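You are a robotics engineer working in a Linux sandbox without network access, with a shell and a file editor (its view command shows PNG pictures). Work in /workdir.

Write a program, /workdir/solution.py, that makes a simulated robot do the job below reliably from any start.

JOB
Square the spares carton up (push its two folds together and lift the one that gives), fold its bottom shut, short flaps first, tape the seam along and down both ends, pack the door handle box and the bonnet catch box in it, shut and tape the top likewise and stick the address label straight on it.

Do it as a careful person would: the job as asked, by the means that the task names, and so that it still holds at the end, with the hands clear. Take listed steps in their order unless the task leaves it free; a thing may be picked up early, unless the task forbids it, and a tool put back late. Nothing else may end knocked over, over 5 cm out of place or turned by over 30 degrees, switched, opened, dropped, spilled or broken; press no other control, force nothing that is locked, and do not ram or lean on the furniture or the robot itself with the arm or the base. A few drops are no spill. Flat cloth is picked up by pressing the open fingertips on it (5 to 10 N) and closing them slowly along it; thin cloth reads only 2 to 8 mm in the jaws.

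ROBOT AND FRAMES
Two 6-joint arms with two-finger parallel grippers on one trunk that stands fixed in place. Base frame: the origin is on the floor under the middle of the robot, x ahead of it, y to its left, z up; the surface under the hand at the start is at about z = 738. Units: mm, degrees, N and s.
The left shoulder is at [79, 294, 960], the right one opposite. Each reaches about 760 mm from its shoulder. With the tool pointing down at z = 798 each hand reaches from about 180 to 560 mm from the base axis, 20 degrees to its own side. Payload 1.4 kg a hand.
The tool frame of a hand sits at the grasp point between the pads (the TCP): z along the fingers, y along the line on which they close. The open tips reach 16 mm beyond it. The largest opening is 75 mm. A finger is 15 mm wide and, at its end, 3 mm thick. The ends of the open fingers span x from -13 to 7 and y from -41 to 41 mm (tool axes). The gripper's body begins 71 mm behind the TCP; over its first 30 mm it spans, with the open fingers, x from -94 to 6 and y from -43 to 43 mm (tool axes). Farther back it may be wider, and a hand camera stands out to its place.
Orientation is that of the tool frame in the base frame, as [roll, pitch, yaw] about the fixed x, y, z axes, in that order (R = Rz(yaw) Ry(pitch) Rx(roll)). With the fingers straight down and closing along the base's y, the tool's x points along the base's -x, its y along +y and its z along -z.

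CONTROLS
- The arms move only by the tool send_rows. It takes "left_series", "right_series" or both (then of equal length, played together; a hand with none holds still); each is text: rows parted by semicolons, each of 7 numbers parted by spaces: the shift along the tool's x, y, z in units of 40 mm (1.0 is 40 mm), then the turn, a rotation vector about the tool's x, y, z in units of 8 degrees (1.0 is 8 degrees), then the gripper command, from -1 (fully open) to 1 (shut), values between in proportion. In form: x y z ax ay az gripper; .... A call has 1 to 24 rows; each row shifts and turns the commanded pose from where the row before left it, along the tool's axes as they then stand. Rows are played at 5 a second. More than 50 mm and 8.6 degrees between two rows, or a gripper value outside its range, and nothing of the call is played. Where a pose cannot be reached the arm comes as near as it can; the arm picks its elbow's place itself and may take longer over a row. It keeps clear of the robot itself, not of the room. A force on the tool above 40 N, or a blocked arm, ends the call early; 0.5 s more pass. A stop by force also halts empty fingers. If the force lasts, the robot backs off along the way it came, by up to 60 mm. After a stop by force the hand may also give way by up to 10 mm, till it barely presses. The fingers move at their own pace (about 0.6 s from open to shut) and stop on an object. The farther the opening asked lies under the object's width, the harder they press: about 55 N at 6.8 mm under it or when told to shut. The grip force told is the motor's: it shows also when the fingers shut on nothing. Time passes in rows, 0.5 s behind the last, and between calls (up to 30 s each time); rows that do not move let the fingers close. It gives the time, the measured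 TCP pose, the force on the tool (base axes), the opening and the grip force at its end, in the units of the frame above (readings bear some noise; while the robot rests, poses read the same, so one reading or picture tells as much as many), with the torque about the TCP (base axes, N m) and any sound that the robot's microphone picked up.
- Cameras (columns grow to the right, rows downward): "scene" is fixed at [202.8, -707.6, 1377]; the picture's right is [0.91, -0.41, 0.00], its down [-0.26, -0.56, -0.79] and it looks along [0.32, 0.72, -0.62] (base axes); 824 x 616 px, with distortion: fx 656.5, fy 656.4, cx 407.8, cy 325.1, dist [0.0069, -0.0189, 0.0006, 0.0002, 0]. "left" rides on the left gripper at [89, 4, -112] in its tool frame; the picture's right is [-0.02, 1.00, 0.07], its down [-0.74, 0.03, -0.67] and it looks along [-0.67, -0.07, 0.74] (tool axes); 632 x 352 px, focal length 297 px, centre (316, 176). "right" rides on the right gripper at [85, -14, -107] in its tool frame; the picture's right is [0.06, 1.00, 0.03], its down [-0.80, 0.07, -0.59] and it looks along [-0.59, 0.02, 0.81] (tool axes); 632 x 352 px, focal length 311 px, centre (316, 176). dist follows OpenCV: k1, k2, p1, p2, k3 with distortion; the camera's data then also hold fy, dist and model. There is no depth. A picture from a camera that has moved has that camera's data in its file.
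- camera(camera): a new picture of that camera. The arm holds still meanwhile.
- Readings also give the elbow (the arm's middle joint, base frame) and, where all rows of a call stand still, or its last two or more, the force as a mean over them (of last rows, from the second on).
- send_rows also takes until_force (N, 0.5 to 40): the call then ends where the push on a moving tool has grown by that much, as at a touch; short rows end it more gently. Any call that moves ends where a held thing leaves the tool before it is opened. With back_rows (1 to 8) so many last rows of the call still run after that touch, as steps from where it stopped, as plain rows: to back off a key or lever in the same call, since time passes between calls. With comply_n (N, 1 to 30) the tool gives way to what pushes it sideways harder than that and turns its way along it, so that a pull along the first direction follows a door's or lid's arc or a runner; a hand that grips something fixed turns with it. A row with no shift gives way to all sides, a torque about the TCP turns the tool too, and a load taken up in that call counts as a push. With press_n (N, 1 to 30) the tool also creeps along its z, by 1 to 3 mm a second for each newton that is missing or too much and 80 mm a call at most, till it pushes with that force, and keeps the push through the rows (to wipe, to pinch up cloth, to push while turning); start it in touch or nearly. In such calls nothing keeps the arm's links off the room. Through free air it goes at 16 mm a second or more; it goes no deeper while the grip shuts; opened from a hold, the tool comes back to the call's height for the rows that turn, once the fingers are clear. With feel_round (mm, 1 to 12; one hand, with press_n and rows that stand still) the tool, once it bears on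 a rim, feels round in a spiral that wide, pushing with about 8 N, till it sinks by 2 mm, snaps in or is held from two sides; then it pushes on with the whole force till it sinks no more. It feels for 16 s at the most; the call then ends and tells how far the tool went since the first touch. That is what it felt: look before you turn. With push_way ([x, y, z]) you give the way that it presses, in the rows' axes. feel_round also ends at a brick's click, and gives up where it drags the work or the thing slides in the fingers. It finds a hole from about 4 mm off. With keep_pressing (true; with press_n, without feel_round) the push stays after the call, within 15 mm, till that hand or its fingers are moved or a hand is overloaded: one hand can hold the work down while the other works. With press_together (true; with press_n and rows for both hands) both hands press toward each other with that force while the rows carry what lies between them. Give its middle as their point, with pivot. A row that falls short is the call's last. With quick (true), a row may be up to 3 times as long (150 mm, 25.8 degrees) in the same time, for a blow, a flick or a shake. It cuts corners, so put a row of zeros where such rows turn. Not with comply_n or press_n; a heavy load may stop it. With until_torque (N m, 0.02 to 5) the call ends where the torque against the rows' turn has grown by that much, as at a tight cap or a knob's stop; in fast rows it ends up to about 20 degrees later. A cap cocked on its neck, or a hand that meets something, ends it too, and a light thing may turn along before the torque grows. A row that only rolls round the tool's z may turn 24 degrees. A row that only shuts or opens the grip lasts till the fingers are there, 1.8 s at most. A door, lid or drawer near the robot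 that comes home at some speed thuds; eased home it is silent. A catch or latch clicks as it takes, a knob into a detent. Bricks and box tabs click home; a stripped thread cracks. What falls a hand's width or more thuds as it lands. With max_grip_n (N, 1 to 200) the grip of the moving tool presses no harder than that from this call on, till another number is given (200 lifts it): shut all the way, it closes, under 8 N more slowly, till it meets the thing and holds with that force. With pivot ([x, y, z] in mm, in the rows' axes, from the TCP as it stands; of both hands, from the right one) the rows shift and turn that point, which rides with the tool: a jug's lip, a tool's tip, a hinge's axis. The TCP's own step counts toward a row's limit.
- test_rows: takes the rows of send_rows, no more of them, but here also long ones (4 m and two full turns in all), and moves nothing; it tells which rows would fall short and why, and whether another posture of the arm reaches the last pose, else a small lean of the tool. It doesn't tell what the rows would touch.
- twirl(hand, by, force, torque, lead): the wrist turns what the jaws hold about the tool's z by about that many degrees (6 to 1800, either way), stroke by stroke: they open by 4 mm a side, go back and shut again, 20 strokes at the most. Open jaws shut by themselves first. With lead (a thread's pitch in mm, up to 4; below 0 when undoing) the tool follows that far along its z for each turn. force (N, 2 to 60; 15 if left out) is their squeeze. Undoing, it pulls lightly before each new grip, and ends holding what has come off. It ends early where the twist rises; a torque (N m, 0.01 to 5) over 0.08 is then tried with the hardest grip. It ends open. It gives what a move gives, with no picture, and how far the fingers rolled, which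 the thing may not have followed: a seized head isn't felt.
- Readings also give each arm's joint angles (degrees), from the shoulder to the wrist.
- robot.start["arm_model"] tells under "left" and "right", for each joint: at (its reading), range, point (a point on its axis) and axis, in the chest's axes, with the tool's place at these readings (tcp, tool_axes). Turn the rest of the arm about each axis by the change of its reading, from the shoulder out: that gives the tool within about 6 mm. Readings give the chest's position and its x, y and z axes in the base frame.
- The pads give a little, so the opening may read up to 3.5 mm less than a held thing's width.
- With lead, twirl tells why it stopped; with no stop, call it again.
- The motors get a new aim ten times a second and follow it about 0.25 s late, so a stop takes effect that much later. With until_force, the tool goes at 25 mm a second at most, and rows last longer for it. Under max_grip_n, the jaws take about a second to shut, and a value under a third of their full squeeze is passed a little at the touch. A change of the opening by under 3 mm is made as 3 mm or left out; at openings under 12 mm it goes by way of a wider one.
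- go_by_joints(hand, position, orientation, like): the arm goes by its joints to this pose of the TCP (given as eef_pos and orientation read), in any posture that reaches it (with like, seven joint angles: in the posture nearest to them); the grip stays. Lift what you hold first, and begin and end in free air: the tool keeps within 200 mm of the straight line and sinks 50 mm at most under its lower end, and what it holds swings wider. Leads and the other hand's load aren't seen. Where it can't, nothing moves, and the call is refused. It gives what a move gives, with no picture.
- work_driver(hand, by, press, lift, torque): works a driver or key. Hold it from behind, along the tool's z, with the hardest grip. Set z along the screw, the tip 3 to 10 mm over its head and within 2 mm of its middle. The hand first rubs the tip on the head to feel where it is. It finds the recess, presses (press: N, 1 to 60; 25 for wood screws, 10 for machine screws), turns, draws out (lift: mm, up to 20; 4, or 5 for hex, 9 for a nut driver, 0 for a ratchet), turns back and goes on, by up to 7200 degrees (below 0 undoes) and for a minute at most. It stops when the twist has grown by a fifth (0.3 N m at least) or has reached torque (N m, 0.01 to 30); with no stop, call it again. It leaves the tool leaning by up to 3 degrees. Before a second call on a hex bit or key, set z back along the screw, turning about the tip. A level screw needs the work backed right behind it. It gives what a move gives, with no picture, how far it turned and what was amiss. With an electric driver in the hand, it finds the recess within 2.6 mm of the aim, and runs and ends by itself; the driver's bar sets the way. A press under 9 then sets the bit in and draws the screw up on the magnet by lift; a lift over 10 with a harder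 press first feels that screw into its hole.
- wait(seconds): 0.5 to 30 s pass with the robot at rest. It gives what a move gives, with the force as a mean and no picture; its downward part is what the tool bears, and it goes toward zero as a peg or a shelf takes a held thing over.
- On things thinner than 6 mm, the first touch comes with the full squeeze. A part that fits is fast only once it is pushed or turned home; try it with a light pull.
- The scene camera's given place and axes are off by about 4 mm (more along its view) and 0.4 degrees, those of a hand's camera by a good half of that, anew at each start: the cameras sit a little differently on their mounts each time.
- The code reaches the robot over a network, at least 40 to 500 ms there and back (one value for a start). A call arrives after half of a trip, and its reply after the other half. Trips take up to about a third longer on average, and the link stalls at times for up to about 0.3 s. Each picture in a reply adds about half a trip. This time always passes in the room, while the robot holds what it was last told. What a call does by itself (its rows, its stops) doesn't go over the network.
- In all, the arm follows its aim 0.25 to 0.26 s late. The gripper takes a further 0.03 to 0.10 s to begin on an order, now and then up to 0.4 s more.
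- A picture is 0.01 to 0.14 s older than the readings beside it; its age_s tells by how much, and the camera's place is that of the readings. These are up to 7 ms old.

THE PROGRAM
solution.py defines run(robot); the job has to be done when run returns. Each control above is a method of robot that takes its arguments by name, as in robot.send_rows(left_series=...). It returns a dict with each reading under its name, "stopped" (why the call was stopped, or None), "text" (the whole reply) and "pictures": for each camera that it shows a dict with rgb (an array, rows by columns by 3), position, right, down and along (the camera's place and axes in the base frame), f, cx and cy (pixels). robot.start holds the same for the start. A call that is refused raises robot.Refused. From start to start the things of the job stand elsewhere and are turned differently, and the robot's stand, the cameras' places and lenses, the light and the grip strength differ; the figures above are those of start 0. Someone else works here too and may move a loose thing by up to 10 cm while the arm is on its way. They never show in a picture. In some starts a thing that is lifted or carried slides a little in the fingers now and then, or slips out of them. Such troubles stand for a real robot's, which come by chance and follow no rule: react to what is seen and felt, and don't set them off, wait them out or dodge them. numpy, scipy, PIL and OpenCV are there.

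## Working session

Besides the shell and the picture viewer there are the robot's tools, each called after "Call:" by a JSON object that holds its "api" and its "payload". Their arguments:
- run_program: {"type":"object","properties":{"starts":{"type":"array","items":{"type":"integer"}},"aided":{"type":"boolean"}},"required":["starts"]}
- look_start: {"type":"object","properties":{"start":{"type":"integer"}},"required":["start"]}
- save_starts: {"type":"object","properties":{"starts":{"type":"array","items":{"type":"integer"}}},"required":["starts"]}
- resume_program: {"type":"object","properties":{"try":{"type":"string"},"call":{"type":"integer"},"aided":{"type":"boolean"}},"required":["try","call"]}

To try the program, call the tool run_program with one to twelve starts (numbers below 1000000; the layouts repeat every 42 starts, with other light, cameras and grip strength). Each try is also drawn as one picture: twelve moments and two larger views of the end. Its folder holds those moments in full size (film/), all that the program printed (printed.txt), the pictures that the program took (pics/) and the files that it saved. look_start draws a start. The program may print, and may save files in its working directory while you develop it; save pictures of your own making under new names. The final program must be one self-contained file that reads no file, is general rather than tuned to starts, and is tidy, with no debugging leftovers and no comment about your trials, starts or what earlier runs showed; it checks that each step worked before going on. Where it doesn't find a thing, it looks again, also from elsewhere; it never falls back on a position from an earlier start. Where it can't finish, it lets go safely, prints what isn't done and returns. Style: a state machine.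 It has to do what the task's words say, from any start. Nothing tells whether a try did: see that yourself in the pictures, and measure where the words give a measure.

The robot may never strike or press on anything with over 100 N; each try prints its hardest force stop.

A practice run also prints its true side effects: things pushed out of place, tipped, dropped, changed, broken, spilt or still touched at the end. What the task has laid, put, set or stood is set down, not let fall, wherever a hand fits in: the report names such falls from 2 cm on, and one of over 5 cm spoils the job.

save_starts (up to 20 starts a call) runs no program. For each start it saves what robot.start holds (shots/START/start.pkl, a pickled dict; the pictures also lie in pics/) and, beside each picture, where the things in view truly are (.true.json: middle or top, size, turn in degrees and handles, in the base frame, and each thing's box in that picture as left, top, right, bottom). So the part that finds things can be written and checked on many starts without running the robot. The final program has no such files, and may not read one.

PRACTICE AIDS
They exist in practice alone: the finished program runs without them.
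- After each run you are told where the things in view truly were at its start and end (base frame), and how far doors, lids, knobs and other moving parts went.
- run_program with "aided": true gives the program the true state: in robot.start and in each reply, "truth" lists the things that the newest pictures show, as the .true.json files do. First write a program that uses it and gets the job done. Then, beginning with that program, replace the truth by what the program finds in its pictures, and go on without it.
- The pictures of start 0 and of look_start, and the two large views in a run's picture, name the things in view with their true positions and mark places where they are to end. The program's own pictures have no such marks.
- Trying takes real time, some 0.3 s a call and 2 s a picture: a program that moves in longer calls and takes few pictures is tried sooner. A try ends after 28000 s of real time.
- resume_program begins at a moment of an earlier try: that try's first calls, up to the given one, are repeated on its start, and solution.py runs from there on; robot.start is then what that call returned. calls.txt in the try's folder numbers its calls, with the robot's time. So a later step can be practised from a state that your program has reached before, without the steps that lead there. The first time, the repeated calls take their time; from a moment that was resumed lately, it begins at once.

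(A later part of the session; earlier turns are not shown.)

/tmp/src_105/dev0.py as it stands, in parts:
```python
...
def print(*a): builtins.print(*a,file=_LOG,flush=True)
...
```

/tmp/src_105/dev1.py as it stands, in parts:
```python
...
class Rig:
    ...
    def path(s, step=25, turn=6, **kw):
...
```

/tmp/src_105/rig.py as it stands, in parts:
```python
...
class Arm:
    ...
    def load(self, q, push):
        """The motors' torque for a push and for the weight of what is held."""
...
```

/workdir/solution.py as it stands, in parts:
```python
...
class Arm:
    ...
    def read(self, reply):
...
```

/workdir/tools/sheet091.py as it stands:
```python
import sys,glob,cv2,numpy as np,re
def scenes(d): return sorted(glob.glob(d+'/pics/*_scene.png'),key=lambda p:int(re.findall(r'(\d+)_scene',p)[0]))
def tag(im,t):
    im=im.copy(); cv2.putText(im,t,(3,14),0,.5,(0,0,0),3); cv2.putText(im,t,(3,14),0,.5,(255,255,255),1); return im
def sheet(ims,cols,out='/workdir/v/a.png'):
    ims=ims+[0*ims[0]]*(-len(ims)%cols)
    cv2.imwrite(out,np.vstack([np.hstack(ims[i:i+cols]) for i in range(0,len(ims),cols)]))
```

View /workdir/v/a.png

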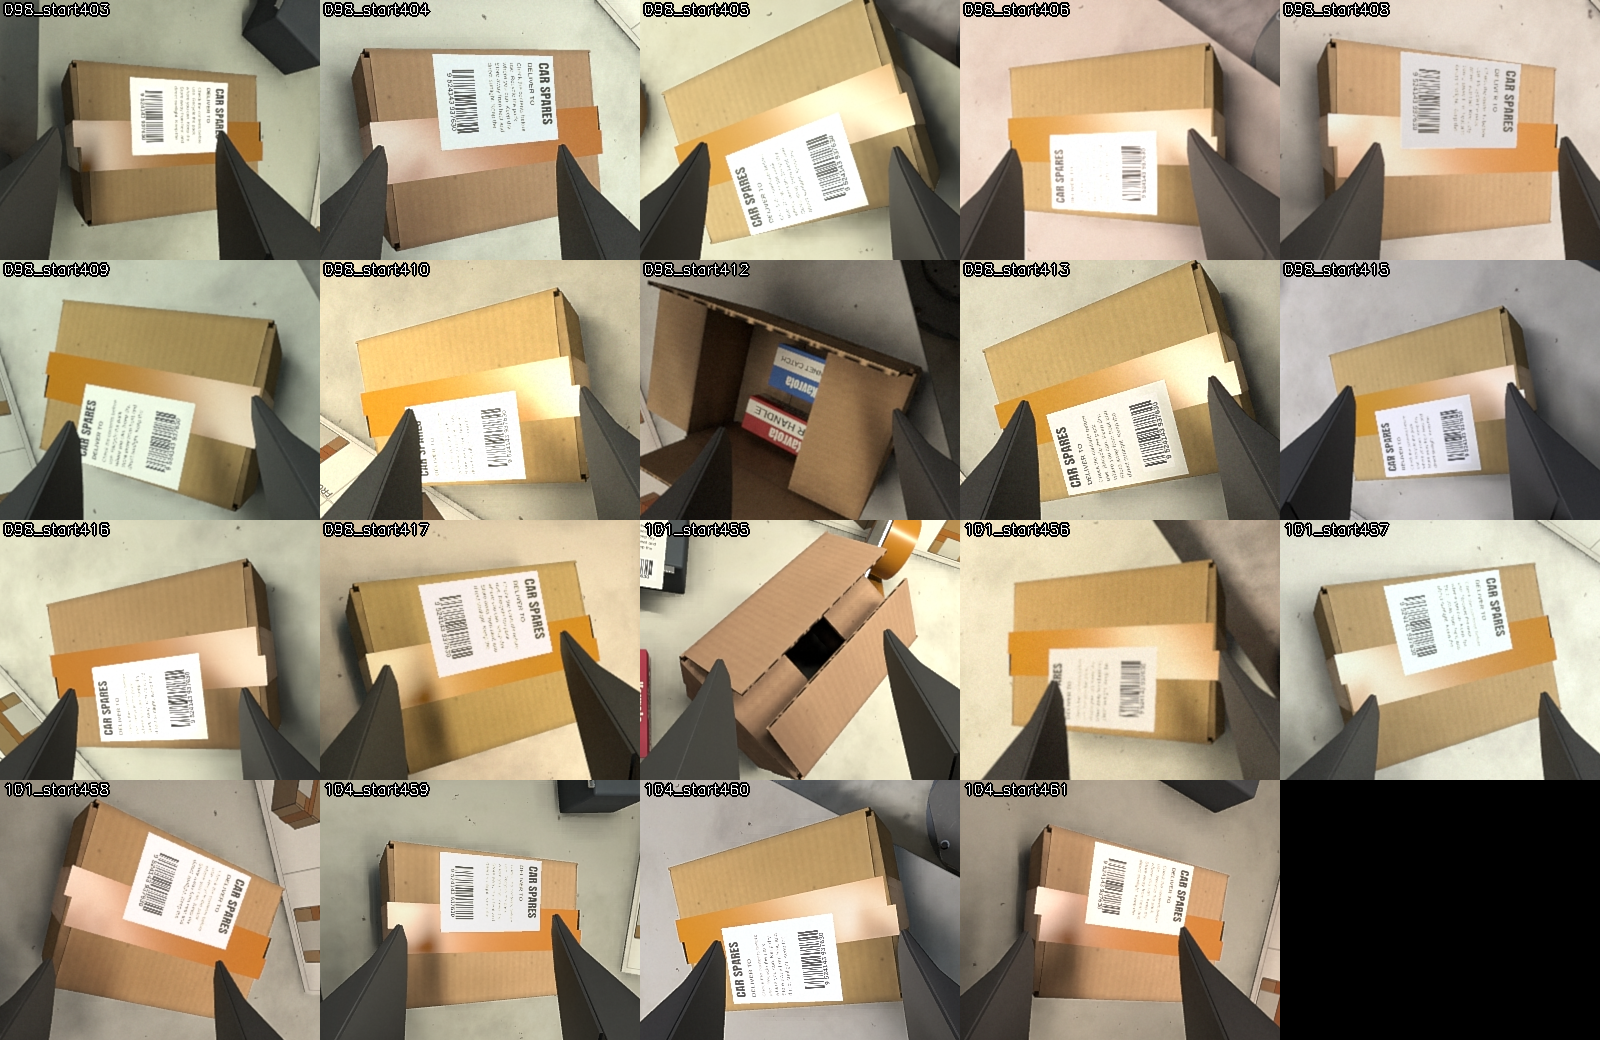

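Call:
{"api": "run_program", "payload": {"starts": [462,463,464,465,466,467,468,469,483,503], "aided": false}}

```text
start 462: the program ran to its end; ended at 1869 s after 866 calls; force stops 0; side effects: none; picture: runs/106_start462/film.png
truly, at the start (base frame, mm): spares carton middle [431.0, -83.0, 740.0], turned -82.0 degrees; door handle box middle [444.0, 151.0, 756.0], turned 150.0 degrees; spares carton inside top [387.0, -89.0, 817.0], turned -82.0 degrees; bonnet catch box middle [332.0, 216.0, 757.0], turned -171.0 degrees; address label middle [599.0, 128.0, 813.0], turned -85.0 degrees; spares carton left bottom flap middle [343.0, -64.0, 746.0], turned to 0.0 degrees (shut 90.0, open 0.0); spares carton front bottom flap middle [343.0, -95.0, 740.0], turned to 0.0 degrees (shut 90.0, open 0.0); spares carton back bottom flap middle [363.0, -243.0, 749.0], turned to 0.0 degrees (shut 90.0, open 0.0); spares carton left wall middle [427.0, -53.0, 746.0], turned to 2.0 degrees (shut 90.0, open 0.0); spares carton right bottom flap middle [371.0, -272.0, 742.0], turned to -0.0 degrees (shut 90.0, open 0.0); spares carton back wall middle [451.0, -231.0, 749.0], turned to 178.0 degrees (shut 90.0, open 0.0); spares carton right wall middle [456.0, -261.0, 742.0], turned to 2.0 degrees (shut 90.0, open 0.0); spares carton left top flap middle [511.0, -41.0, 746.0], turned to 0.0 degrees (shut 90.0, open 0.0); spares carton front top flap middle [519.0, -71.0, 740.0], turned to 0.0 degrees (shut 90.0, open 0.0); spares carton back top flap middle [539.0, -219.0, 749.0], turned to 0.0 degrees (shut 90.0, open 0.0); spares carton right top flap middle [540.0, -249.0, 742.0], turned to -0.0 degrees (shut 90.0, open 0.0)
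truly, at the end (base frame, mm): spares carton middle [475.0, -65.0, 790.0], turned -48.0 degrees; address label middle [442.0, -94.0, 844.0], turned -140.0 degrees; spares carton back top flap middle [393.0, -147.0, 841.0], turned to 90.2 degrees (shut 90.0, open 0.0); spares carton back wall middle [365.0, -173.0, 791.0], turned to 92.5 degrees (shut 90.0, open 0.0); spares carton right top flap middle [465.0, -171.0, 837.0], turned to 89.9 degrees (shut 90.0, open 0.0); spares carton left top flap middle [375.0, -67.0, 837.0], turned to 89.9 degrees (shut 90.0, open 0.0); spares carton left wall middle [349.0, -39.0, 791.0], turned to 87.5 degrees (shut 90.0, open 0.0); spares carton front top flap middle [447.0, -91.0, 841.0], turned to 90.0 degrees (shut 90.0, open 0.0); spares carton right wall middle [491.0, -199.0, 790.0], turned to 87.5 degrees (shut 90.0, open 0.0)
truly, parts that move: spares carton left bottom flap turns from 90 (shut) to 0 (open) degrees: 0 at the start, -15.7 to 148.7 on the way, 89.7 at the end; spares carton front bottom flap turns from 90 (shut) to 0 (open) degrees: 0 at the start, -15 to 90.3 on the way, 90 at the end; spares carton back bottom flap turns from 90 (shut) to 0 (open) degrees: 0 at the start, -18.6 to 90.3 on the way, 90 at the end; spares carton left wall turns from 90 (shut) to 0 (open) degrees: 2 at the start, 2 to 135 on the way, 87.5 at the end; spares carton right bottom flap turns from 90 (shut) to 0 (open) degrees: -0 at the start, -0.5 to 144.5 on the way, 89.7 at the end; spares carton back wall turns from 90 (shut) to 0 (open) degrees: 178 at the start, 45 to 178 on the way, 92.5 at the end; spares carton right wall turns from 90 (shut) to 0 (open) degrees: 2 at the start, 2 to 135 on the way, 87.5 at the end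; spares carton left top flap turns from 90 (shut) to 0 (open) degrees: 0 at the start, -15.6 to 137.5 on the way, 89.9 at the end
The carton is packed, taped and labelled.

start 463: the program ran to its end; ended at 2038 s after 993 calls; force stops 0; side effects: none; picture: runs/106_start463/film.png
truly, at the start (base frame, mm): door handle box middle [530.0, -107.0, 757.0], turned -27.0 degrees; spares carton inside top [370.0, -255.0, 817.0], turned -87.0 degrees; bonnet catch box middle [306.0, -69.0, 758.0], turned 122.0 degrees; address label middle [583.0, 36.0, 813.0], turned -76.0 degrees; spares carton left bottom flap middle [328.0, -227.0, 746.0], turned to 0.0 degrees (shut 90.0, open 0.0); spares carton front bottom flap middle [326.0, -258.0, 740.0], turned to 0.0 degrees (shut 90.0, open 0.0); spares carton back bottom flap middle [335.0, -407.0, 749.0], turned to 0.0 degrees (shut 90.0, open 0.0); spares carton left wall middle [413.0, -222.0, 746.0], turned to 2.0 degrees (shut 90.0, open 0.0); spares carton right bottom flap middle [340.0, -437.0, 742.0], turned to -0.0 degrees (shut 90.0, open 0.0); spares carton back wall middle [423.0, -402.0, 749.0], turned to 178.0 degrees (shut 90.0, open 0.0); spares carton right wall middle [425.0, -432.0, 742.0], turned to 2.0 degrees (shut 90.0, open 0.0); spares carton left top flap middle [498.0, -218.0, 746.0], turned to 0.0 degrees (shut 90.0, open 0.0); spares carton front top flap middle [503.0, -247.0, 740.0], turned to 0.0 degrees (shut 90.0, open 0.0); spares carton back top flap middle [512.0, -397.0, 749.0], turned to 0.0 degrees (shut 90.0, open 0.0); spares carton right top flap middle [510.0, -427.0, 742.0], turned to -0.0 degrees (shut 90.0, open 0.0)
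truly, at the end (base frame, mm): spares carton middle [470.0, -135.0, 790.0], turned -41.0 degrees; address label middle [444.0, -167.0, 843.0], turned -130.0 degrees; spares carton back top flap middle [399.0, -226.0, 841.0], turned to 90.2 degrees (shut 90.0, open 0.0); spares carton left top flap middle [371.0, -148.0, 837.0], turned to 89.9 degrees (shut 90.0, open 0.0); spares carton back wall middle [374.0, -255.0, 791.0], turned to 92.5 degrees (shut 90.0, open 0.0); spares carton right top flap middle [473.0, -241.0, 837.0], turned to 89.9 degrees (shut 90.0, open 0.0); spares carton front top flap middle [445.0, -163.0, 841.0], turned to 90.1 degrees (shut 90.0, open 0.0); spares carton left wall middle [341.0, -124.0, 790.0], turned to 87.5 degrees (shut 90.0, open 0.0); spares carton back bottom flap middle [399.0, -226.0, 740.0], turned to 90.0 degrees (shut 90.0, open 0.0); spares carton right wall middle [503.0, -265.0, 790.0], turned to 87.5 degrees (shut 90.0, open 0.0)
truly, parts that move: spares carton left bottom flap turns from 90 (shut) to 0 (open) degrees: 0 at the start, -15.5 to 148.6 on the way, 89.7 at the end; spares carton front bottom flap turns from 90 (shut) to 0 (open) degrees: 0 at the start, -15.7 to 90.3 on the way, 90 at the end; spares carton back bottom flap turns from 90 (shut) to 0 (open) degrees: 0 at the start, -17.9 to 90.3 on the way, 90 at the end; spares carton left wall turns from 90 (shut) to 0 (open) degrees: 2 at the start, 2 to 135 on the way, 87.5 at the end; spares carton right bottom flap turns from 90 (shut) to 0 (open) degrees: -0 at the start, -0.2 to 144 on the way, 89.7 at the end; spares carton back wall turns from 90 (shut) to 0 (open) degrees: 178 at the start, 45 to 178 on the way, 92.5 at the end; spares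 carton right wall turns from 90 (shut) to 0 (open) degrees: 2 at the start, 2 to 135 on the way, 87.5 at the end; spares carton left top flap turns from 90 (shut) to 0 (open) degrees: 0 at the start, -15.1 to 134.8 on the way, 89.9 at the end
The carton is packed, taped and labelled.

start 464: the program ran to its end; ended at 1962 s after 950 calls; force stops 0; side effects: none; picture: runs/106_start464/film.png
truly, at the start (base frame, mm): spares carton middle [488.0, -129.0, 747.0], turned -116.0 degrees; door handle box middle [420.0, 116.0, 763.0], turned -123.0 degrees; spares carton inside top [448.0, -109.0, 824.0], turned -116.0 degrees; bonnet catch box middle [358.0, 243.0, 764.0], turned -147.0 degrees; address label middle [522.0, 197.0, 820.0], turned -101.0 degrees; spares carton back bottom flap middle [342.0, -225.0, 756.0], turned to 0.0 degrees (shut 90.0, open 0.0); spares carton front bottom flap middle [408.0, -90.0, 747.0], turned to 0.0 degrees (shut 90.0, open 0.0); spares carton left bottom flap middle [425.0, -65.0, 753.0], turned to 0.0 degrees (shut 90.0, open 0.0); spares carton right bottom flap middle [333.0, -254.0, 750.0], turned to -0.0 degrees (shut 90.0, open 0.0); label feeder middle [548.0, 192.0, 783.0], turned -101.0 degrees; spares carton back wall middle [422.0, -264.0, 756.0], turned to 178.0 degrees (shut 90.0, open 0.0); spares carton left wall middle [501.0, -102.0, 753.0], turned to 2.0 degrees (shut 90.0, open 0.0); spares carton right wall middle [409.0, -291.0, 750.0], turned to 2.0 degrees (shut 90.0, open 0.0); spares carton back top flap middle [502.0, -303.0, 756.0], turned to 0.0 degrees (shut 90.0, open 0.0); spares carton left top flap middle [577.0, -139.0, 753.0], turned to 0.0 degrees (shut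 90.0, open 0.0); spares carton front top flap middle [568.0, -168.0, 747.0], turned to 0.0 degrees (shut 90.0, open 0.0)
truly, at the end (base frame, mm): spares carton middle [460.0, -41.0, 798.0], turned -45.0 degrees; address label middle [435.0, -71.0, 851.0], turned -133.0 degrees; spares carton back top flap middle [383.0, -127.0, 848.0], turned to 90.2 degrees (shut 90.0, open 0.0); spares carton back wall middle [356.0, -154.0, 798.0], turned to 92.5 degrees (shut 90.0, open 0.0); spares carton right top flap middle [456.0, -148.0, 844.0], turned to 90.0 degrees (shut 90.0, open 0.0); spares carton left top flap middle [361.0, -48.0, 844.0], turned to 90.1 degrees (shut 90.0, open 0.0); spares carton left wall middle [333.0, -22.0, 798.0], turned to 87.5 degrees (shut 90.0, open 0.0); spares carton front top flap middle [433.0, -68.0, 848.0], turned to 90.3 degrees (shut 90.0, open 0.0); spares carton right wall middle [484.0, -174.0, 798.0], turned to 87.5 degrees (shut 90.0, open 0.0); spares carton back bottom flap middle [383.0, -127.0, 747.0], turned to 90.0 degrees (shut 90.0, open 0.0)
truly, parts that move: spares carton back bottom flap turns from 90 (shut) to 0 (open) degrees: 0 at the start, -16.9 to 90.3 on the way, 90 at the end; spares carton front bottom flap turns from 90 (shut) to 0 (open) degrees: 0 at the start, -14.7 to 90.3 on the way, 90 at the end; spares carton left bottom flap turns from 90 (shut) to 0 (open) degrees: 0 at the start, -15.2 to 149.7 on the way, 89.7 at the end; spares carton right bottom flap turns from 90 (shut) to 0 (open) degrees: -0 at the start, -0 to 145.1 on the way, 89.7 at the end; spares carton back wall turns from 90 (shut) to 0 (open) degrees: 178 at the start, 45 to 178 on the way, 92.5 at the end; spares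 carton left wall turns from 90 (shut) to 0 (open) degrees: 2 at the start, 2 to 135 on the way, 87.5 at the end; spares carton right wall turns from 90 (shut) to 0 (open) degrees: 2 at the start, 2 to 135 on the way, 87.5 at the end; spares carton back top flap turns from 90 (shut) to 0 (open) degrees: 0 at the start, -7.7 to 90.3 on the way, 90.2 at the end
The carton is packed, taped and labelled.

start 465: the program ran to its end; ended at 2635 s after 1106 calls; force stops 0; side effects: none; picture: runs/106_start465/film.png
truly, at the start (base frame, mm): spares carton middle [381.0, -39.0, 739.0], turned -112.0 degrees; door handle box middle [287.0, 253.0, 756.0], turned 96.0 degrees; spares carton inside top [340.0, -22.0, 816.0], turned -112.0 degrees; bonnet catch box middle [206.0, 245.0, 757.0], turned 88.0 degrees; address label middle [490.0, 152.0, 812.0], turned -86.0 degrees; spares carton front bottom flap middle [299.0, -6.0, 739.0], turned to 0.0 degrees (shut 90.0, open 0.0); spares carton left bottom flap middle [313.0, 21.0, 745.0], turned to 0.0 degrees (shut 90.0, open 0.0); spares carton back bottom flap middle [243.0, -145.0, 748.0], turned to 0.0 degrees (shut 90.0, open 0.0); spares carton left wall middle [392.0, -11.0, 745.0], turned to 2.0 degrees (shut 90.0, open 0.0); spares carton right bottom flap middle [236.0, -175.0, 742.0], turned to -0.0 degrees (shut 90.0, open 0.0); spares carton back wall middle [326.0, -178.0, 748.0], turned to 178.0 degrees (shut 90.0, open 0.0); spares carton right wall middle [314.0, -206.0, 742.0], turned to 2.0 degrees (shut 90.0, open 0.0); spares carton left top flap middle [471.0, -42.0, 745.0], turned to 0.0 degrees (shut 90.0, open 0.0); spares carton front top flap middle [464.0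, -72.0, 739.0], turned to 0.0 degrees (shut 90.0, open 0.0); spares carton back top flap middle [408.0, -211.0, 748.0], turned to 0.0 degrees (shut 90.0, open 0.0); spares carton right top flap middle [393.0, -238.0, 742.0], turned to -0.0 degrees (shut 90.0, open 0.0)
truly, at the end (base frame, mm): spares carton middle [469.0, -56.0, 790.0], turned -46.0 degrees; address label middle [436.0, -85.0, 843.0], turned -136.0 degrees; spares carton back top flap middle [390.0, -140.0, 840.0], turned to 90.1 degrees (shut 90.0, open 0.0); spares carton back wall middle [362.0, -167.0, 790.0], turned to 92.5 degrees (shut 90.0, open 0.0); blue tape gun middle [359.0, -477.0, 766.0], turned 42.0 degrees; spares carton right top flap middle [462.0, -162.0, 836.0], turned to 89.8 degrees (shut 90.0, open 0.0); spares carton left top flap middle [369.0, -61.0, 836.0], turned to 89.8 degrees (shut 90.0, open 0.0); spares carton left wall middle [342.0, -34.0, 790.0], turned to 87.5 degrees (shut 90.0, open 0.0); spares carton front top flap middle [441.0, -83.0, 841.0], turned to 89.5 degrees (shut 90.0, open 0.0); spares carton right wall middle [489.0, -189.0, 790.0], turned to 87.5 degrees (shut 90.0, open 0.0)
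truly, parts that move: spares carton front bottom flap turns from 90 (shut) to 0 (open) degrees: 0 at the start, -8.4 to 90.3 on the way, 90 at the end; spares carton left bottom flap turns from 90 (shut) to 0 (open) degrees: 0 at the start, -15.4 to 149.4 on the way, 89.7 at the end; spares carton back bottom flap turns from 90 (shut) to 0 (open) degrees: 0 at the start, -18.8 to 90.3 on the way, 90 at the end; spares carton left wall turns from 90 (shut) to 0 (open) degrees: 2 at the start, 2 to 135 on the way, 87.5 at the end; spares carton right bottom flap turns from 90 (shut) to 0 (open) degrees: -0 at the start, -0.2 to 144.7 on the way, 89.7 at the end; spares carton back wall turns from 90 (shut) to 0 (open) degrees: 178 at the start, 45 to 178 on the way, 92.5 at the end; spares carton right wall turns from 90 (shut) to 0 (open) degrees: 2 at the start, 2 to 135 on the way, 87.5 at the end; spares carton left top flap turns from 90 (shut) to 0 (open) degrees: 0 at the start, -15.1 to 134.4 on the way, 89.8 at the end
take_gun: the tape gun is no longer where it was
take_gun: stopped in row 8 (right hand): the held thing left the tool; the commanded pose is now the measured one
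fetch_gun: stopped in row 8 (right hand): the held thing left the tool; the commanded pose is now the measured one
The carton is packed, taped and labelled.

start 466: the program ran to its end; ended at 2653 s after 1139 calls; force stops 0; side effects: none; picture: runs/106_start466/film.png
truly, at the start (base frame, mm): spares carton middle [392.0, -265.0, 735.0], turned -12.0 degrees; door handle box middle [471.0, -19.0, 752.0], turned -176.0 degrees; spares carton inside top [383.0, -308.0, 812.0], turned -12.0 degrees; bonnet catch box middle [599.0, 89.0, 753.0], turned -165.0 degrees; address label middle [611.0, -66.0, 809.0], turned -96.0 degrees; spares carton left wall middle [363.0, -258.0, 742.0], turned to 2.0 degrees (shut 90.0, open 0.0); spares carton left bottom flap middle [344.0, -341.0, 742.0], turned to 0.0 degrees (shut 90.0, open 0.0); spares carton left top flap middle [381.0, -175.0, 742.0], turned to 0.0 degrees (shut 90.0, open 0.0); spares carton front bottom flap middle [373.0, -351.0, 735.0], turned to 0.0 degrees (shut 90.0, open 0.0); spares carton front top flap middle [411.0, -178.0, 735.0], turned to 0.0 degrees (shut 90.0, open 0.0); spares carton back wall middle [539.0, -297.0, 744.0], turned to 178.0 degrees (shut 90.0, open 0.0); spares carton back bottom flap middle [519.0, -384.0, 744.0], turned to 0.0 degrees (shut 90.0, open 0.0); spares carton back top flap middle [558.0, -210.0, 744.0], turned to 0.0 degrees (shut 90.0, open 0.0)
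truly, at the end (base frame, mm): spares carton middle [461.0, -177.0, 786.0], turned -42.0 degrees; address label middle [434.0, -207.0, 839.0], turned -131.0 degrees; spares carton back top flap middle [388.0, -267.0, 836.0], turned to 90.2 degrees (shut 90.0, open 0.0); spares carton left top flap middle [362.0, -189.0, 833.0], turned to 89.9 degrees (shut 90.0, open 0.0); spares carton back wall middle [363.0, -295.0, 786.0], turned to 92.5 degrees (shut 90.0, open 0.0); spares carton front top flap middle [436.0, -205.0, 836.0], turned to 90.1 degrees (shut 90.0, open 0.0); spares carton left wall middle [333.0, -164.0, 786.0], turned to 87.5 degrees (shut 90.0, open 0.0); spares carton right top flap middle [462.0, -283.0, 833.0], turned to 89.9 degrees (shut 90.0, open 0.0); spares carton right wall middle [491.0, -308.0, 786.0], turned to 87.5 degrees (shut 90.0, open 0.0)
truly, parts that move: spares carton left wall turns from 90 (shut) to 0 (open) degrees: 2 at the start, 2 to 135 on the way, 87.5 at the end; spares carton left bottom flap turns from 90 (shut) to 0 (open) degrees: 0 at the start, -16.5 to 148.6 on the way, 89.7 at the end; spares carton left top flap turns from 90 (shut) to 0 (open) degrees: 0 at the start, -16.3 to 149 on the way, 89.9 at the end; spares carton front bottom flap turns from 90 (shut) to 0 (open) degrees: 0 at the start, -15 to 90.3 on the way, 90 at the end; spares carton front top flap turns from 90 (shut) to 0 (open) degrees: 0 at the start, -19.2 to 90.3 on the way, 90.1 at the end; spares carton back wall turns from 90 (shut) to 0 (open) degrees: 178 at the start, 45 to 178 on the way, 92.5 at the end; spares carton back bottom flap turns from 90 (shut) to 0 (open) degrees: 0 at the start, -16.5 to 90.3 on the way, 90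 at the end; spares carton back top flap turns from 90 (shut) to 0 (open) degrees: 0 at the start, -6.8 to 90.3 on the way, 90.2 at the end
pack: the bonnet catch box is no longer where it was
The carton is packed, taped and labelled.

start 467: the program ran to its end; ended at 1913 s after 955 calls; force stops 0; side effects: none; picture: runs/106_start467/film.png
truly, at the start (base frame, mm): spares carton middle [501.0, -174.0, 742.0], turned -65.0 degrees; door handle box middle [384.0, 77.0, 757.0], turned 174.0 degrees; spares carton inside top [461.0, -192.0, 819.0], turned -65.0 degrees; bonnet catch box middle [334.0, 220.0, 758.0], turned 84.0 degrees; address label middle [542.0, 123.0, 816.0], turned -60.0 degrees; spares carton left bottom flap middle [412.0, -181.0, 749.0], turned to 0.0 degrees (shut 90.0, open 0.0); spares carton front bottom flap middle [421.0, -210.0, 742.0], turned to 0.0 degrees (shut 90.0, open 0.0); label feeder middle [565.0, 136.0, 778.0], turned -60.0 degrees; spares carton left wall middle [489.0, -146.0, 749.0], turned to 2.0 degrees (shut 90.0, open 0.0); spares carton back bottom flap middle [483.0, -347.0, 751.0], turned to 0.0 degrees (shut 90.0, open 0.0); spares carton left top flap middle [566.0, -111.0, 749.0], turned to 0.0 degrees (shut 90.0, open 0.0); spares carton right bottom flap middle [499.0, -373.0, 745.0], turned to -0.0 degrees (shut 90.0, open 0.0); spares carton front top flap middle [582.0, -137.0, 742.0], turned to 0.0 degrees (shut 90.0, open 0.0); spares carton back wall middle [564.0, -310.0, 751.0], turned to 178.0 degrees (shut 90.0, open 0.0); spares carton back top flap middle [645.0, -273.0, 751.0], turned to 0.0 degrees (shut 90.0, open 0.0)
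truly, at the end (base frame, mm): spares carton middle [501.0, -93.0, 793.0], turned -42.0 degrees; address label middle [474.0, -128.0, 846.0], turned -133.0 degrees; spares carton back top flap middle [428.0, -183.0, 843.0], turned to 90.2 degrees (shut 90.0, open 0.0); spares carton back wall middle [403.0, -211.0, 793.0], turned to 92.5 degrees (shut 90.0, open 0.0); spares carton left top flap middle [402.0, -105.0, 840.0], turned to 89.9 degrees (shut 90.0, open 0.0); spares carton right top flap middle [502.0, -200.0, 840.0], turned to 89.9 degrees (shut 90.0, open 0.0); spares carton front top flap middle [476.0, -122.0, 844.0], turned to 90.0 degrees (shut 90.0, open 0.0); spares carton left wall middle [373.0, -80.0, 793.0], turned to 87.5 degrees (shut 90.0, open 0.0); spares carton right wall middle [531.0, -224.0, 793.0], turned to 87.5 degrees (shut 90.0, open 0.0)
truly, parts that move: spares carton left bottom flap turns from 90 (shut) to 0 (open) degrees: 0 at the start, -15.2 to 148.1 on the way, 89.7 at the end; spares carton front bottom flap turns from 90 (shut) to 0 (open) degrees: 0 at the start, -13 to 90.3 on the way, 90 at the end; spares carton left wall turns from 90 (shut) to 0 (open) degrees: 2 at the start, 2 to 135 on the way, 87.5 at the end; spares carton back bottom flap turns from 90 (shut) to 0 (open) degrees: 0 at the start, -18.2 to 90.3 on the way, 90 at the end; spares carton left top flap turns from 90 (shut) to 0 (open) degrees: 0 at the start, -15.9 to 147.9 on the way, 89.9 at the end; spares carton right bottom flap turns from 90 (shut) to 0 (open) degrees: -0 at the start, -0.2 to 143.8 on the way, 89.7 at the end; spares carton front top flap turns from 90 (shut) to 0 (open) degrees: 0 at the start, -18.8 to 90.3 on the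 way, 90 at the end; spares carton back wall turns from 90 (shut) to 0 (open) degrees: 178 at the start, 45 to 178 on the way, 92.5 at the end
The carton is packed, taped and labelled.

start 468: the program ran to its end; ended at 2020 s after 1011 calls; force stops 0; side effects: none; picture: runs/106_start468/film.png
truly, at the start (base frame, mm): spares carton middle [500.0, -169.0, 738.0], turned -117.0 degrees; door handle box middle [485.0, 40.0, 755.0], turned 103.0 degrees; spares carton inside top [461.0, -149.0, 815.0], turned -117.0 degrees; bonnet catch box middle [436.0, 181.0, 756.0], turned -165.0 degrees; address label middle [593.0, 119.0, 812.0], turned -71.0 degrees; spares carton back bottom flap middle [353.0, -262.0, 747.0], turned to 0.0 degrees (shut 90.0, open 0.0); spares carton front bottom flap middle [421.0, -128.0, 738.0], turned to 0.0 degrees (shut 90.0, open 0.0); spares carton left bottom flap middle [438.0, -103.0, 745.0], turned to 0.0 degrees (shut 90.0, open 0.0); spares carton right bottom flap middle [342.0, -290.0, 741.0], turned to -0.0 degrees (shut 90.0, open 0.0); spares carton back wall middle [432.0, -302.0, 747.0], turned to 178.0 degrees (shut 90.0, open 0.0); spares carton left wall middle [514.0, -142.0, 745.0], turned to 2.0 degrees (shut 90.0, open 0.0); spares carton back top flap middle [511.0, -343.0, 747.0], turned to 0.0 degrees (shut 90.0, open 0.0); spares carton front top flap middle [579.0, -210.0, 738.0], turned to 0.0 degrees (shut 90.0, open 0.0); spares carton left top flap middle [590.0, -181.0, 745.0], turned to 0.0 degrees (shut 90.0, open 0.0); label feeder middle [618.0, 127.0, 774.0], turned -71.0 degrees; blue tape gun middle [544.0, -550.0, 765.0], turned 75.0 degrees
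truly, at the end (base frame, mm): spares carton middle [519.0, -69.0, 789.0], turned -60.0 degrees; address label middle [489.0, -89.0, 842.0], turned -150.0 degrees; spares carton back top flap middle [421.0, -131.0, 839.0], turned to 90.2 degrees (shut 90.0, open 0.0); spares carton back wall middle [388.0, -150.0, 789.0], turned to 91.4 degrees (shut 90.0, open 0.0); spares carton right top flap middle [487.0, -169.0, 836.0], turned to 89.9 degrees (shut 90.0, open 0.0); spares carton left top flap middle [419.0, -50.0, 836.0], turned to 89.9 degrees (shut 90.0, open 0.0); spares carton front top flap middle [486.0, -89.0, 839.0], turned to 90.2 degrees (shut 90.0, open 0.0); spares carton left wall middle [399.0, -18.0, 789.0], turned to 88.6 degrees (shut 90.0, open 0.0); spares carton right wall middle [507.0, -202.0, 789.0], turned to 88.6 degrees (shut 90.0, open 0.0)
truly, parts that move: spares carton back bottom flap turns from 90 (shut) to 0 (open) degrees: 0 at the start, -16.9 to 90.3 on the way, 90 at the end; spares carton front bottom flap turns from 90 (shut) to 0 (open) degrees: 0 at the start, -14.4 to 90.3 on the way, 90 at the end; spares carton left bottom flap turns from 90 (shut) to 0 (open) degrees: 0 at the start, -15.2 to 148.8 on the way, 89.7 at the end; spares carton right bottom flap turns from 90 (shut) to 0 (open) degrees: -0 at the start, -0 to 143.8 on the way, 89.7 at the end; spares carton back wall turns from 90 (shut) to 0 (open) degrees: 178 at the start, 45 to 178 on the way, 91.4 at the end; spares carton left wall turns from 90 (shut) to 0 (open) degrees: 2 at the start, 2 to 135 on the way, 88.6 at the end; spares carton back top flap turns from 90 (shut) to 0 (open) degrees: 0 at the start, -6.6 to 90.3 on the way, 90.2 at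 the end; spares carton front top flap turns from 90 (shut) to 0 (open) degrees: 0 at the start, -1.6 to 90.3 on the way, 90.2 at the end
The carton is packed, taped and labelled.

start 469: the program ran to its end; ended at 2951 s after 1385 calls; force stops 0; side effects: none; picture: runs/106_start469/film.png
truly, at the start (base frame, mm): spares carton middle [390.0, -134.0, 739.0], turned -81.0 degrees; door handle box middle [377.0, 122.0, 754.0], turned -61.0 degrees; spares carton inside top [346.0, -141.0, 816.0], turned -81.0 degrees; bonnet catch box middle [521.0, 67.0, 755.0], turned -90.0 degrees; address label middle [630.0, 76.0, 813.0], turned -94.0 degrees; spares carton back bottom flap middle [325.0, -295.0, 748.0], turned to 0.0 degrees (shut 90.0, open 0.0); spares carton front bottom flap middle [302.0, -147.0, 739.0], turned to 0.0 degrees (shut 90.0, open 0.0); spares carton left bottom flap middle [301.0, -117.0, 746.0], turned to 0.0 degrees (shut 90.0, open 0.0); spares carton back wall middle [413.0, -282.0, 748.0], turned to 178.0 degrees (shut 90.0, open 0.0); spares carton left wall middle [385.0, -104.0, 746.0], turned to 2.0 degrees (shut 90.0, open 0.0); spares carton right bottom flap middle [333.0, -325.0, 742.0], turned to -0.0 degrees (shut 90.0, open 0.0); spares carton right wall middle [417.0, -312.0, 742.0], turned to 2.0 degrees (shut 90.0, open 0.0); spares carton back top flap middle [500.0, -268.0, 748.0], turned to 0.0 degrees (shut 90.0, open 0.0); spares carton front top flap middle [478.0, -120.0, 739.0], turned to 0.0 degrees (shut 90.0, open 0.0); spares carton left top flap middle [469.0, -91.0, 746.0], turned to 0.0 degrees (shut 90.0, open 0.0); spares carton right top flap middle [501.0, -299.0, 742.0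], turned to -0.0 degrees (shut 90.0, open 0.0)
truly, at the end (base frame, mm): spares carton middle [478.0, -55.0, 790.0], turned -46.0 degrees; address label middle [452.0, -85.0, 843.0], turned -135.0 degrees; spares carton back top flap middle [399.0, -139.0, 841.0], turned to 90.2 degrees (shut 90.0, open 0.0); spares carton back wall middle [372.0, -166.0, 790.0], turned to 92.1 degrees (shut 90.0, open 0.0); spares carton right top flap middle [472.0, -160.0, 837.0], turned to 90.0 degrees (shut 90.0, open 0.0); spares carton left top flap middle [378.0, -60.0, 837.0], turned to 90.0 degrees (shut 90.0, open 0.0); spares carton left wall middle [350.0, -34.0, 790.0], turned to 87.9 degrees (shut 90.0, open 0.0); spares carton front top flap middle [451.0, -81.0, 840.0], turned to 90.3 degrees (shut 90.0, open 0.0); spares carton right wall middle [499.0, -187.0, 790.0], turned to 87.9 degrees (shut 90.0, open 0.0)
truly, parts that move: spares carton back bottom flap turns from 90 (shut) to 0 (open) degrees: 0 at the start, -19.5 to 90.3 on the way, 90 at the end; spares carton front bottom flap turns from 90 (shut) to 0 (open) degrees: 0 at the start, -13.2 to 90.3 on the way, 90 at the end; spares carton left bottom flap turns from 90 (shut) to 0 (open) degrees: 0 at the start, -15.4 to 148.5 on the way, 89.7 at the end; spares carton back wall turns from 90 (shut) to 0 (open) degrees: 178 at the start, 45 to 178 on the way, 92.1 at the end; spares carton left wall turns from 90 (shut) to 0 (open) degrees: 2 at the start, 2 to 135 on the way, 87.9 at the end; spares carton right bottom flap turns from 90 (shut) to 0 (open) degrees: -0 at the start, -0.2 to 144.6 on the way, 89.7 at the end; spares carton right wall turns from 90 (shut) to 0 (open) degrees: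 2 at the start, 2 to 135 on the way, 87.9 at the end; spares carton back top flap turns from 90 (shut) to 0 (open) degrees: 0 at the start, -8.2 to 90.3 on the way, 90.2 at the end
take_gun: stopped in row 9 (right hand): the held thing left the tool; the commanded pose is now the measured one
tape: stopped in row 5 (right hand): the held thing left the tool; the commanded pose is now the measured one
fetch_gun: stopped in row 7 (right hand): the held thing left the tool; the commanded pose is now the measured one
pack: the bonnet catch box is no longer where it was
The carton is packed, taped and labelled.

start 483: the program ran to its end; ended at 2056 s after 1024 calls; force stops 0; side effects: none; picture: runs/106_start483/film.png
truly, at the start (base frame, mm): spares carton middle [451.0, -211.0, 733.0], turned -114.0 degrees; door handle box middle [485.0, -17.0, 751.0], turned -180.0 degrees; spares carton inside top [410.0, -193.0, 810.0], turned -114.0 degrees; bonnet catch box middle [384.0, 107.0, 752.0], turned -93.0 degrees; address label middle [511.0, 122.0, 807.0], turned -108.0 degrees; spares carton back bottom flap middle [309.0, -311.0, 742.0], turned to 0.0 degrees (shut 90.0, open 0.0); spares carton front bottom flap middle [370.0, -174.0, 733.0], turned to 0.0 degrees (shut 90.0, open 0.0); spares carton right bottom flap middle [300.0, -340.0, 736.0], turned to -0.0 degrees (shut 90.0, open 0.0); spares carton left bottom flap middle [386.0, -149.0, 740.0], turned to 0.0 degrees (shut 90.0, open 0.0); spares carton back wall middle [390.0, -348.0, 742.0], turned to 178.0 degrees (shut 90.0, open 0.0); spares carton right wall middle [377.0, -375.0, 736.0], turned to 2.0 degrees (shut 90.0, open 0.0); spares carton left wall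 middle [464.0, -183.0, 740.0], turned to 2.0 degrees (shut 90.0, open 0.0); label feeder middle [536.0, 114.0, 769.0], turned -108.0 degrees; spares carton back top flap middle [471.0, -384.0, 742.0], turned to 0.0 degrees (shut 90.0, open 0.0); spares carton front top flap middle [532.0, -247.0, 733.0], turned to 0.0 degrees (shut 90.0, open 0.0); spares carton right top flap middle [455.0, -410.0, 736.0], turned to -0.0 degrees (shut 90.0, open 0.0)
truly, at the end (base frame, mm): spares carton middle [487.0, -181.0, 784.0], turned -58.0 degrees; address label middle [452.0, -207.0, 837.0], turned -147.0 degrees; spares carton back top flap middle [392.0, -247.0, 835.0], turned to 90.2 degrees (shut 90.0, open 0.0); spares carton back wall middle [360.0, -267.0, 784.0], turned to 92.5 degrees (shut 90.0, open 0.0); spares carton left top flap middle [389.0, -164.0, 831.0], turned to 89.9 degrees (shut 90.0, open 0.0); spares carton right top flap middle [458.0, -283.0, 831.0], turned to 89.9 degrees (shut 90.0, open 0.0); spares carton front top flap middle [455.0, -201.0, 834.0], turned to 90.2 degrees (shut 90.0, open 0.0); spares carton left wall middle [367.0, -133.0, 784.0], turned to 87.5 degrees (shut 90.0, open 0.0); spares carton right wall middle [479.0, -315.0, 784.0], turned to 87.5 degrees (shut 90.0, open 0.0)
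truly, parts that move: spares carton back bottom flap turns from 90 (shut) to 0 (open) degrees: 0 at the start, -17.1 to 90.3 on the way, 90 at the end; spares carton front bottom flap turns from 90 (shut) to 0 (open) degrees: 0 at the start, -16 to 90.3 on the way, 90 at the end; spares carton right bottom flap turns from 90 (shut) to 0 (open) degrees: -0 at the start, -0.2 to 145.4 on the way, 89.7 at the end; spares carton left bottom flap turns from 90 (shut) to 0 (open) degrees: 0 at the start, -15.5 to 148.6 on the way, 89.7 at the end; spares carton back wall turns from 90 (shut) to 0 (open) degrees: 178 at the start, 45 to 178 on the way, 92.5 at the end; spares carton right wall turns from 90 (shut) to 0 (open) degrees: 2 at the start, 2 to 135 on the way, 87.5 at the end; spares carton left wall turns from 90 (shut) to 0 (open) degrees: 2 at the start, 2 to 135 on the way, 87.5 at the end; spares carton back top flap turns from 90 (shut) to 0 (open) degrees: 0 at the start, -10.3 to 90.3 on the way, 90.2 at the end
lay_out: the door handle box is no longer where it was
arrange: stopped in row 5 (left hand): the held thing left the tool; the commanded pose is now the measured one
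The carton is packed, taped and labelled.

start 503: the program ran to its end; ended at 1878 s after 919 calls; force stops 0; side effects: none; picture: runs/106_start503/film.png
truly, at the start (base frame, mm): spares carton middle [376.0, -118.0, 733.0], turned -97.0 degrees; door handle box middle [449.0, 54.0, 749.0], turned -47.0 degrees; spares carton inside top [332.0, -112.0, 810.0], turned -97.0 degrees; bonnet catch box middle [501.0, 201.0, 750.0], turned 159.0 degrees; address label middle [656.0, 40.0, 806.0], turned -142.0 degrees; spares carton left wall middle [380.0, -88.0, 739.0], turned to 2.0 degrees (shut 90.0, open 0.0); spares carton back wall middle [356.0, -267.0, 742.0], turned to 178.0 degrees (shut 90.0, open 0.0); spares carton front bottom flap middle [288.0, -106.0, 733.0], turned to 0.0 degrees (shut 90.0, open 0.0); spares carton left bottom flap middle [295.0, -77.0, 739.0], turned to 0.0 degrees (shut 90.0, open 0.0); spares carton front top flap middle [464.0, -129.0, 733.0], turned to 0.0 degrees (shut 90.0, open 0.0); spares carton left top flap middle [464.0, -99.0, 739.0], turned to 0.0 degrees (shut 90.0, open 0.0); spares carton back bottom flap middle [268.0, -255.0, 742.0], turned to 0.0 degrees (shut 90.0, open 0.0); spares carton back top flap middle [445.0, -278.0, 742.0], turned to 0.0 degrees (shut 90.0, open 0.0); label feeder middle [672.0, 20.0, 769.0], turned -142.0 degrees; leaflet middle [709.0, -376.0, 864.0], turned -137.0 degrees; blue tape gun middle [147.0, -481.0, 760.0], turned -39.0 degrees
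truly, at the end (base frame, mm): spares carton middle [476.0, -40.0, 784.0], turned -44.0 degrees; address label middle [448.0, -71.0, 836.0], turned -133.0 degrees; spares carton back top flap middle [400.0, -127.0, 834.0], turned to 90.2 degrees (shut 90.0, open 0.0); spares carton back wall middle [374.0, -154.0, 784.0], turned to 92.5 degrees (shut 90.0, open 0.0); blue tape gun middle [147.0, -509.0, 760.0], turned -21.0 degrees; spares carton right top flap middle [473.0, -146.0, 830.0], turned to 90.0 degrees (shut 90.0, open 0.0); spares carton left top flap middle [377.0, -48.0, 830.0], turned to 90.0 degrees (shut 90.0, open 0.0); spares carton left wall middle [348.0, -23.0, 784.0], turned to 87.5 degrees (shut 90.0, open 0.0); spares carton front top flap middle [449.0, -67.0, 834.0], turned to 90.3 degrees (shut 90.0, open 0.0); spares carton right wall middle [501.0, -171.0, 784.0], turned to 87.5 degrees (shut 90.0, open 0.0)
truly, parts that move: spares carton left wall turns from 90 (shut) to 0 (open) degrees: 2 at the start, 2 to 135 on the way, 87.5 at the end; spares carton back wall turns from 90 (shut) to 0 (open) degrees: 178 at the start, 45 to 178 on the way, 92.5 at the end; spares carton front bottom flap turns from 90 (shut) to 0 (open) degrees: 0 at the start, -15.5 to 90.3 on the way, 90 at the end; spares carton left bottom flap turns from 90 (shut) to 0 (open) degrees: 0 at the start, -16.5 to 148.9 on the way, 89.7 at the end; spares carton front top flap turns from 90 (shut) to 0 (open) degrees: 0 at the start, -19.9 to 90.3 on the way, 90.3 at the end; spares carton left top flap turns from 90 (shut) to 0 (open) degrees: 0 at the start, -15.6 to 148.4 on the way, 90 at the end; spares carton back bottom flap turns from 90 (shut) to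 0 (open) degrees: 0 at the start, -18.3 to 90.3 on the way, 90 at the end; spares carton back top flap turns from 90 (shut) to 0 (open) degrees: 0 at the start, -6.7 to 90.3 on the way, 90.2 at the end
The carton is packed, taped and labelled.
```

```bash
cd /workdir && md5sum solution.py final_105.py.txt && cat > /tmp/u8.py <<'E'
exec(open('/workdir/tools/sheet091.py').read())
ims=[]
D=sorted(glob.glob('/workdir/runs/106*'))
for d in D:
    f=sorted(glob.glob(d+'/pics/*_left.png'),key=lambda p:int(re.findall(r'(\d+)_left',p)[0]))[-1]
    ims.append(tag(cv2.imread(f)[:260,156:476],d.split('/')[-1]))
for d in D:
    im=cv2.imread(d+'/film.png')[600:1000,52:588]
    f=sorted(glob.glob(d+'/film/*'))
    ims.append(tag(cv2.resize(cv2.imread(f[-1]),(320,260),interpolation=cv2.INTER_AREA),d.split('/')[-1]))
print(f)
sheet(ims,5)
E
python3 /tmp/u8.py
```

```text
f380227aa2da314c4b63e5876b640446  solution.py
f380227aa2da314c4b63e5876b640446  final_105.py.txt
['/workdir/runs/106_start503/film/00_0s.png', '/workdir/runs/106_start503/film/01_73s.png', '/workdir/runs/106_start503/film/02_128s.png', '/workdir/runs/106_start503/film/03_268s.png', '/workdir/runs/106_start503/film/04_484s.png', '/workdir/runs/106_start503/film/05_653s.png', '/workdir/runs/106_start503/film/06_799s.png', '/workdir/runs/106_start503/film/07_1065s.png', '/workdir/runs/106_start503/film/08_1329s.png', '/workdir/runs/106_start503/film/09_1580s.png', '/workdir/runs/106_start503/film/10_1719s.png', '/workdir/runs/106_start503/film/11_1878s.png']
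```

View /workdir/v/a.png

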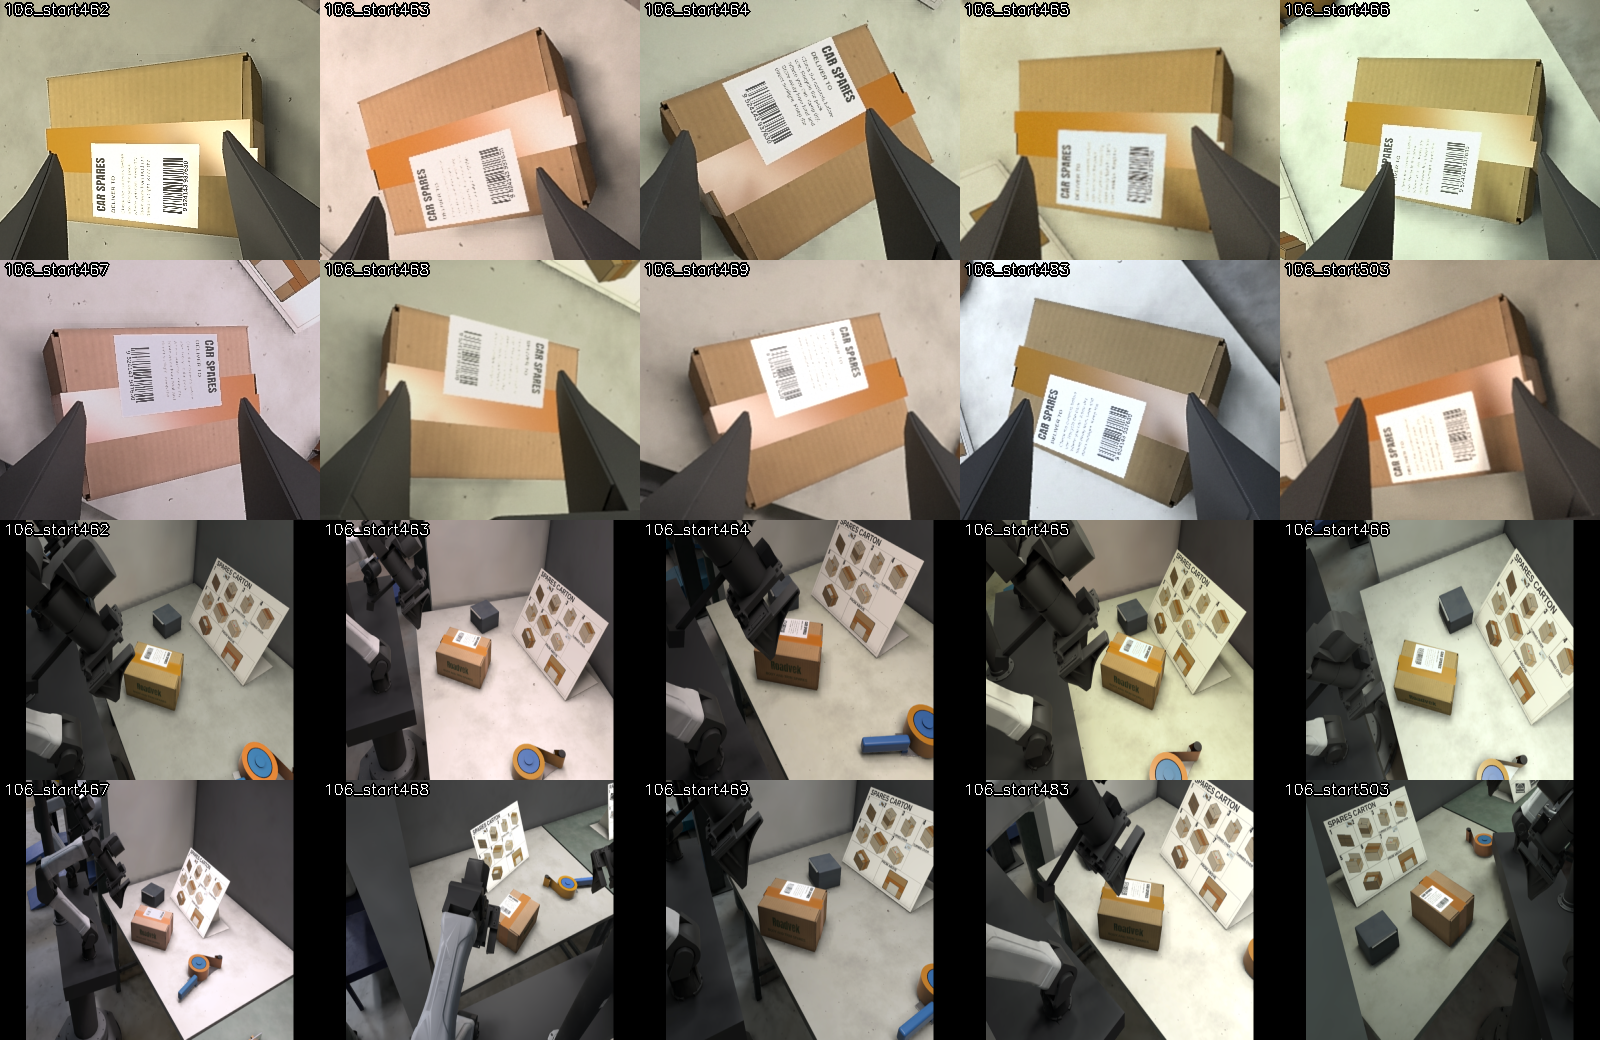

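```bash
cd /workdir && cat > /tmp/u9.py <<'E'
exec(open('/workdir/tools/sheet091.py').read())
import os,json
D=sorted(glob.glob('/workdir/runs/106*'))
rows={0:[],1:[]}; inside=[]
for d in D:
    fs=sorted((int(os.path.basename(f).split('_')[0]),f) for f in glob.glob(d+'/pics/*.png'))
    # side looks of check_tape: hand pictures that look nearly level
    low=[i for i,(n,f) in enumerate(fs) if i>55 and 'scene' not in f and json.load(open(f[:-4]+'.json'))['along'][2]>-0.72 and 900<json.load(open(f[:-4]+'.json'))['position'][2]<1075]
    gaps=[i+1 for i in range(55,len(fs)-4) if fs[i+1][0]-fs[i][0]>48 and 'left' in fs[i][1] and 'scene' in fs[i+3][1]]
    print(d[-3:],[fs[i][0] for i in gaps])
    for k,i in enumerate((gaps[0],gaps[-1])):
        for j in (1,3,4):
            rows[k].append(tag(cv2.resize(cv2.imread(fs[i+j][1])[:250,146:486],(266,196),interpolation=cv2.INTER_AREA),d[-3:]+' '+os.path.basename(fs[i+j][1])[:-4]))
    best=None
    for n,f in fs[gaps[0]:gaps[-1]]:
        if 'scene' in f: continue
        im=cv2.imread(f)[:260,156:476]; h=cv2.cvtColor(im,cv2.COLOR_BGR2HSV).astype(int)
        red=((h[...,0]>170)|(h[...,0]<4))&(h[...,1]>150)&(h[...,2]>40); blue=(abs(h[...,0]-108)<12)&(h[...,1]>90)&(h[...,2]>35)
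        if red.sum()>250 and blue.sum()>150 and np.linalg.norm(np.argwhere(red).mean(0)-np.argwhere(blue).mean(0))<70 and json.load(open(f[:-4]+'.json'))['position'][2]>1080: best=(im,n)
    inside.append(tag(best[0],d[-3:]+' %d'%best[1]) if best else np.zeros((260,320,3),np.uint8))
sheet(rows[0],6,'/workdir/v/a.png'); sheet(rows[1],6,'/workdir/v/b.png'); sheet(inside,5,'/workdir/v/c.png')
E
python3 /tmp/u9.py
```

```text
462 [461, 832]
463 [535, 941]
464 [487, 913]
465 [636, 1073]
466 [565, 1087]
467 [495, 902]
468 [567, 956]
469 [892, 1346]
483 [542, 968]
503 [525, 885]
```

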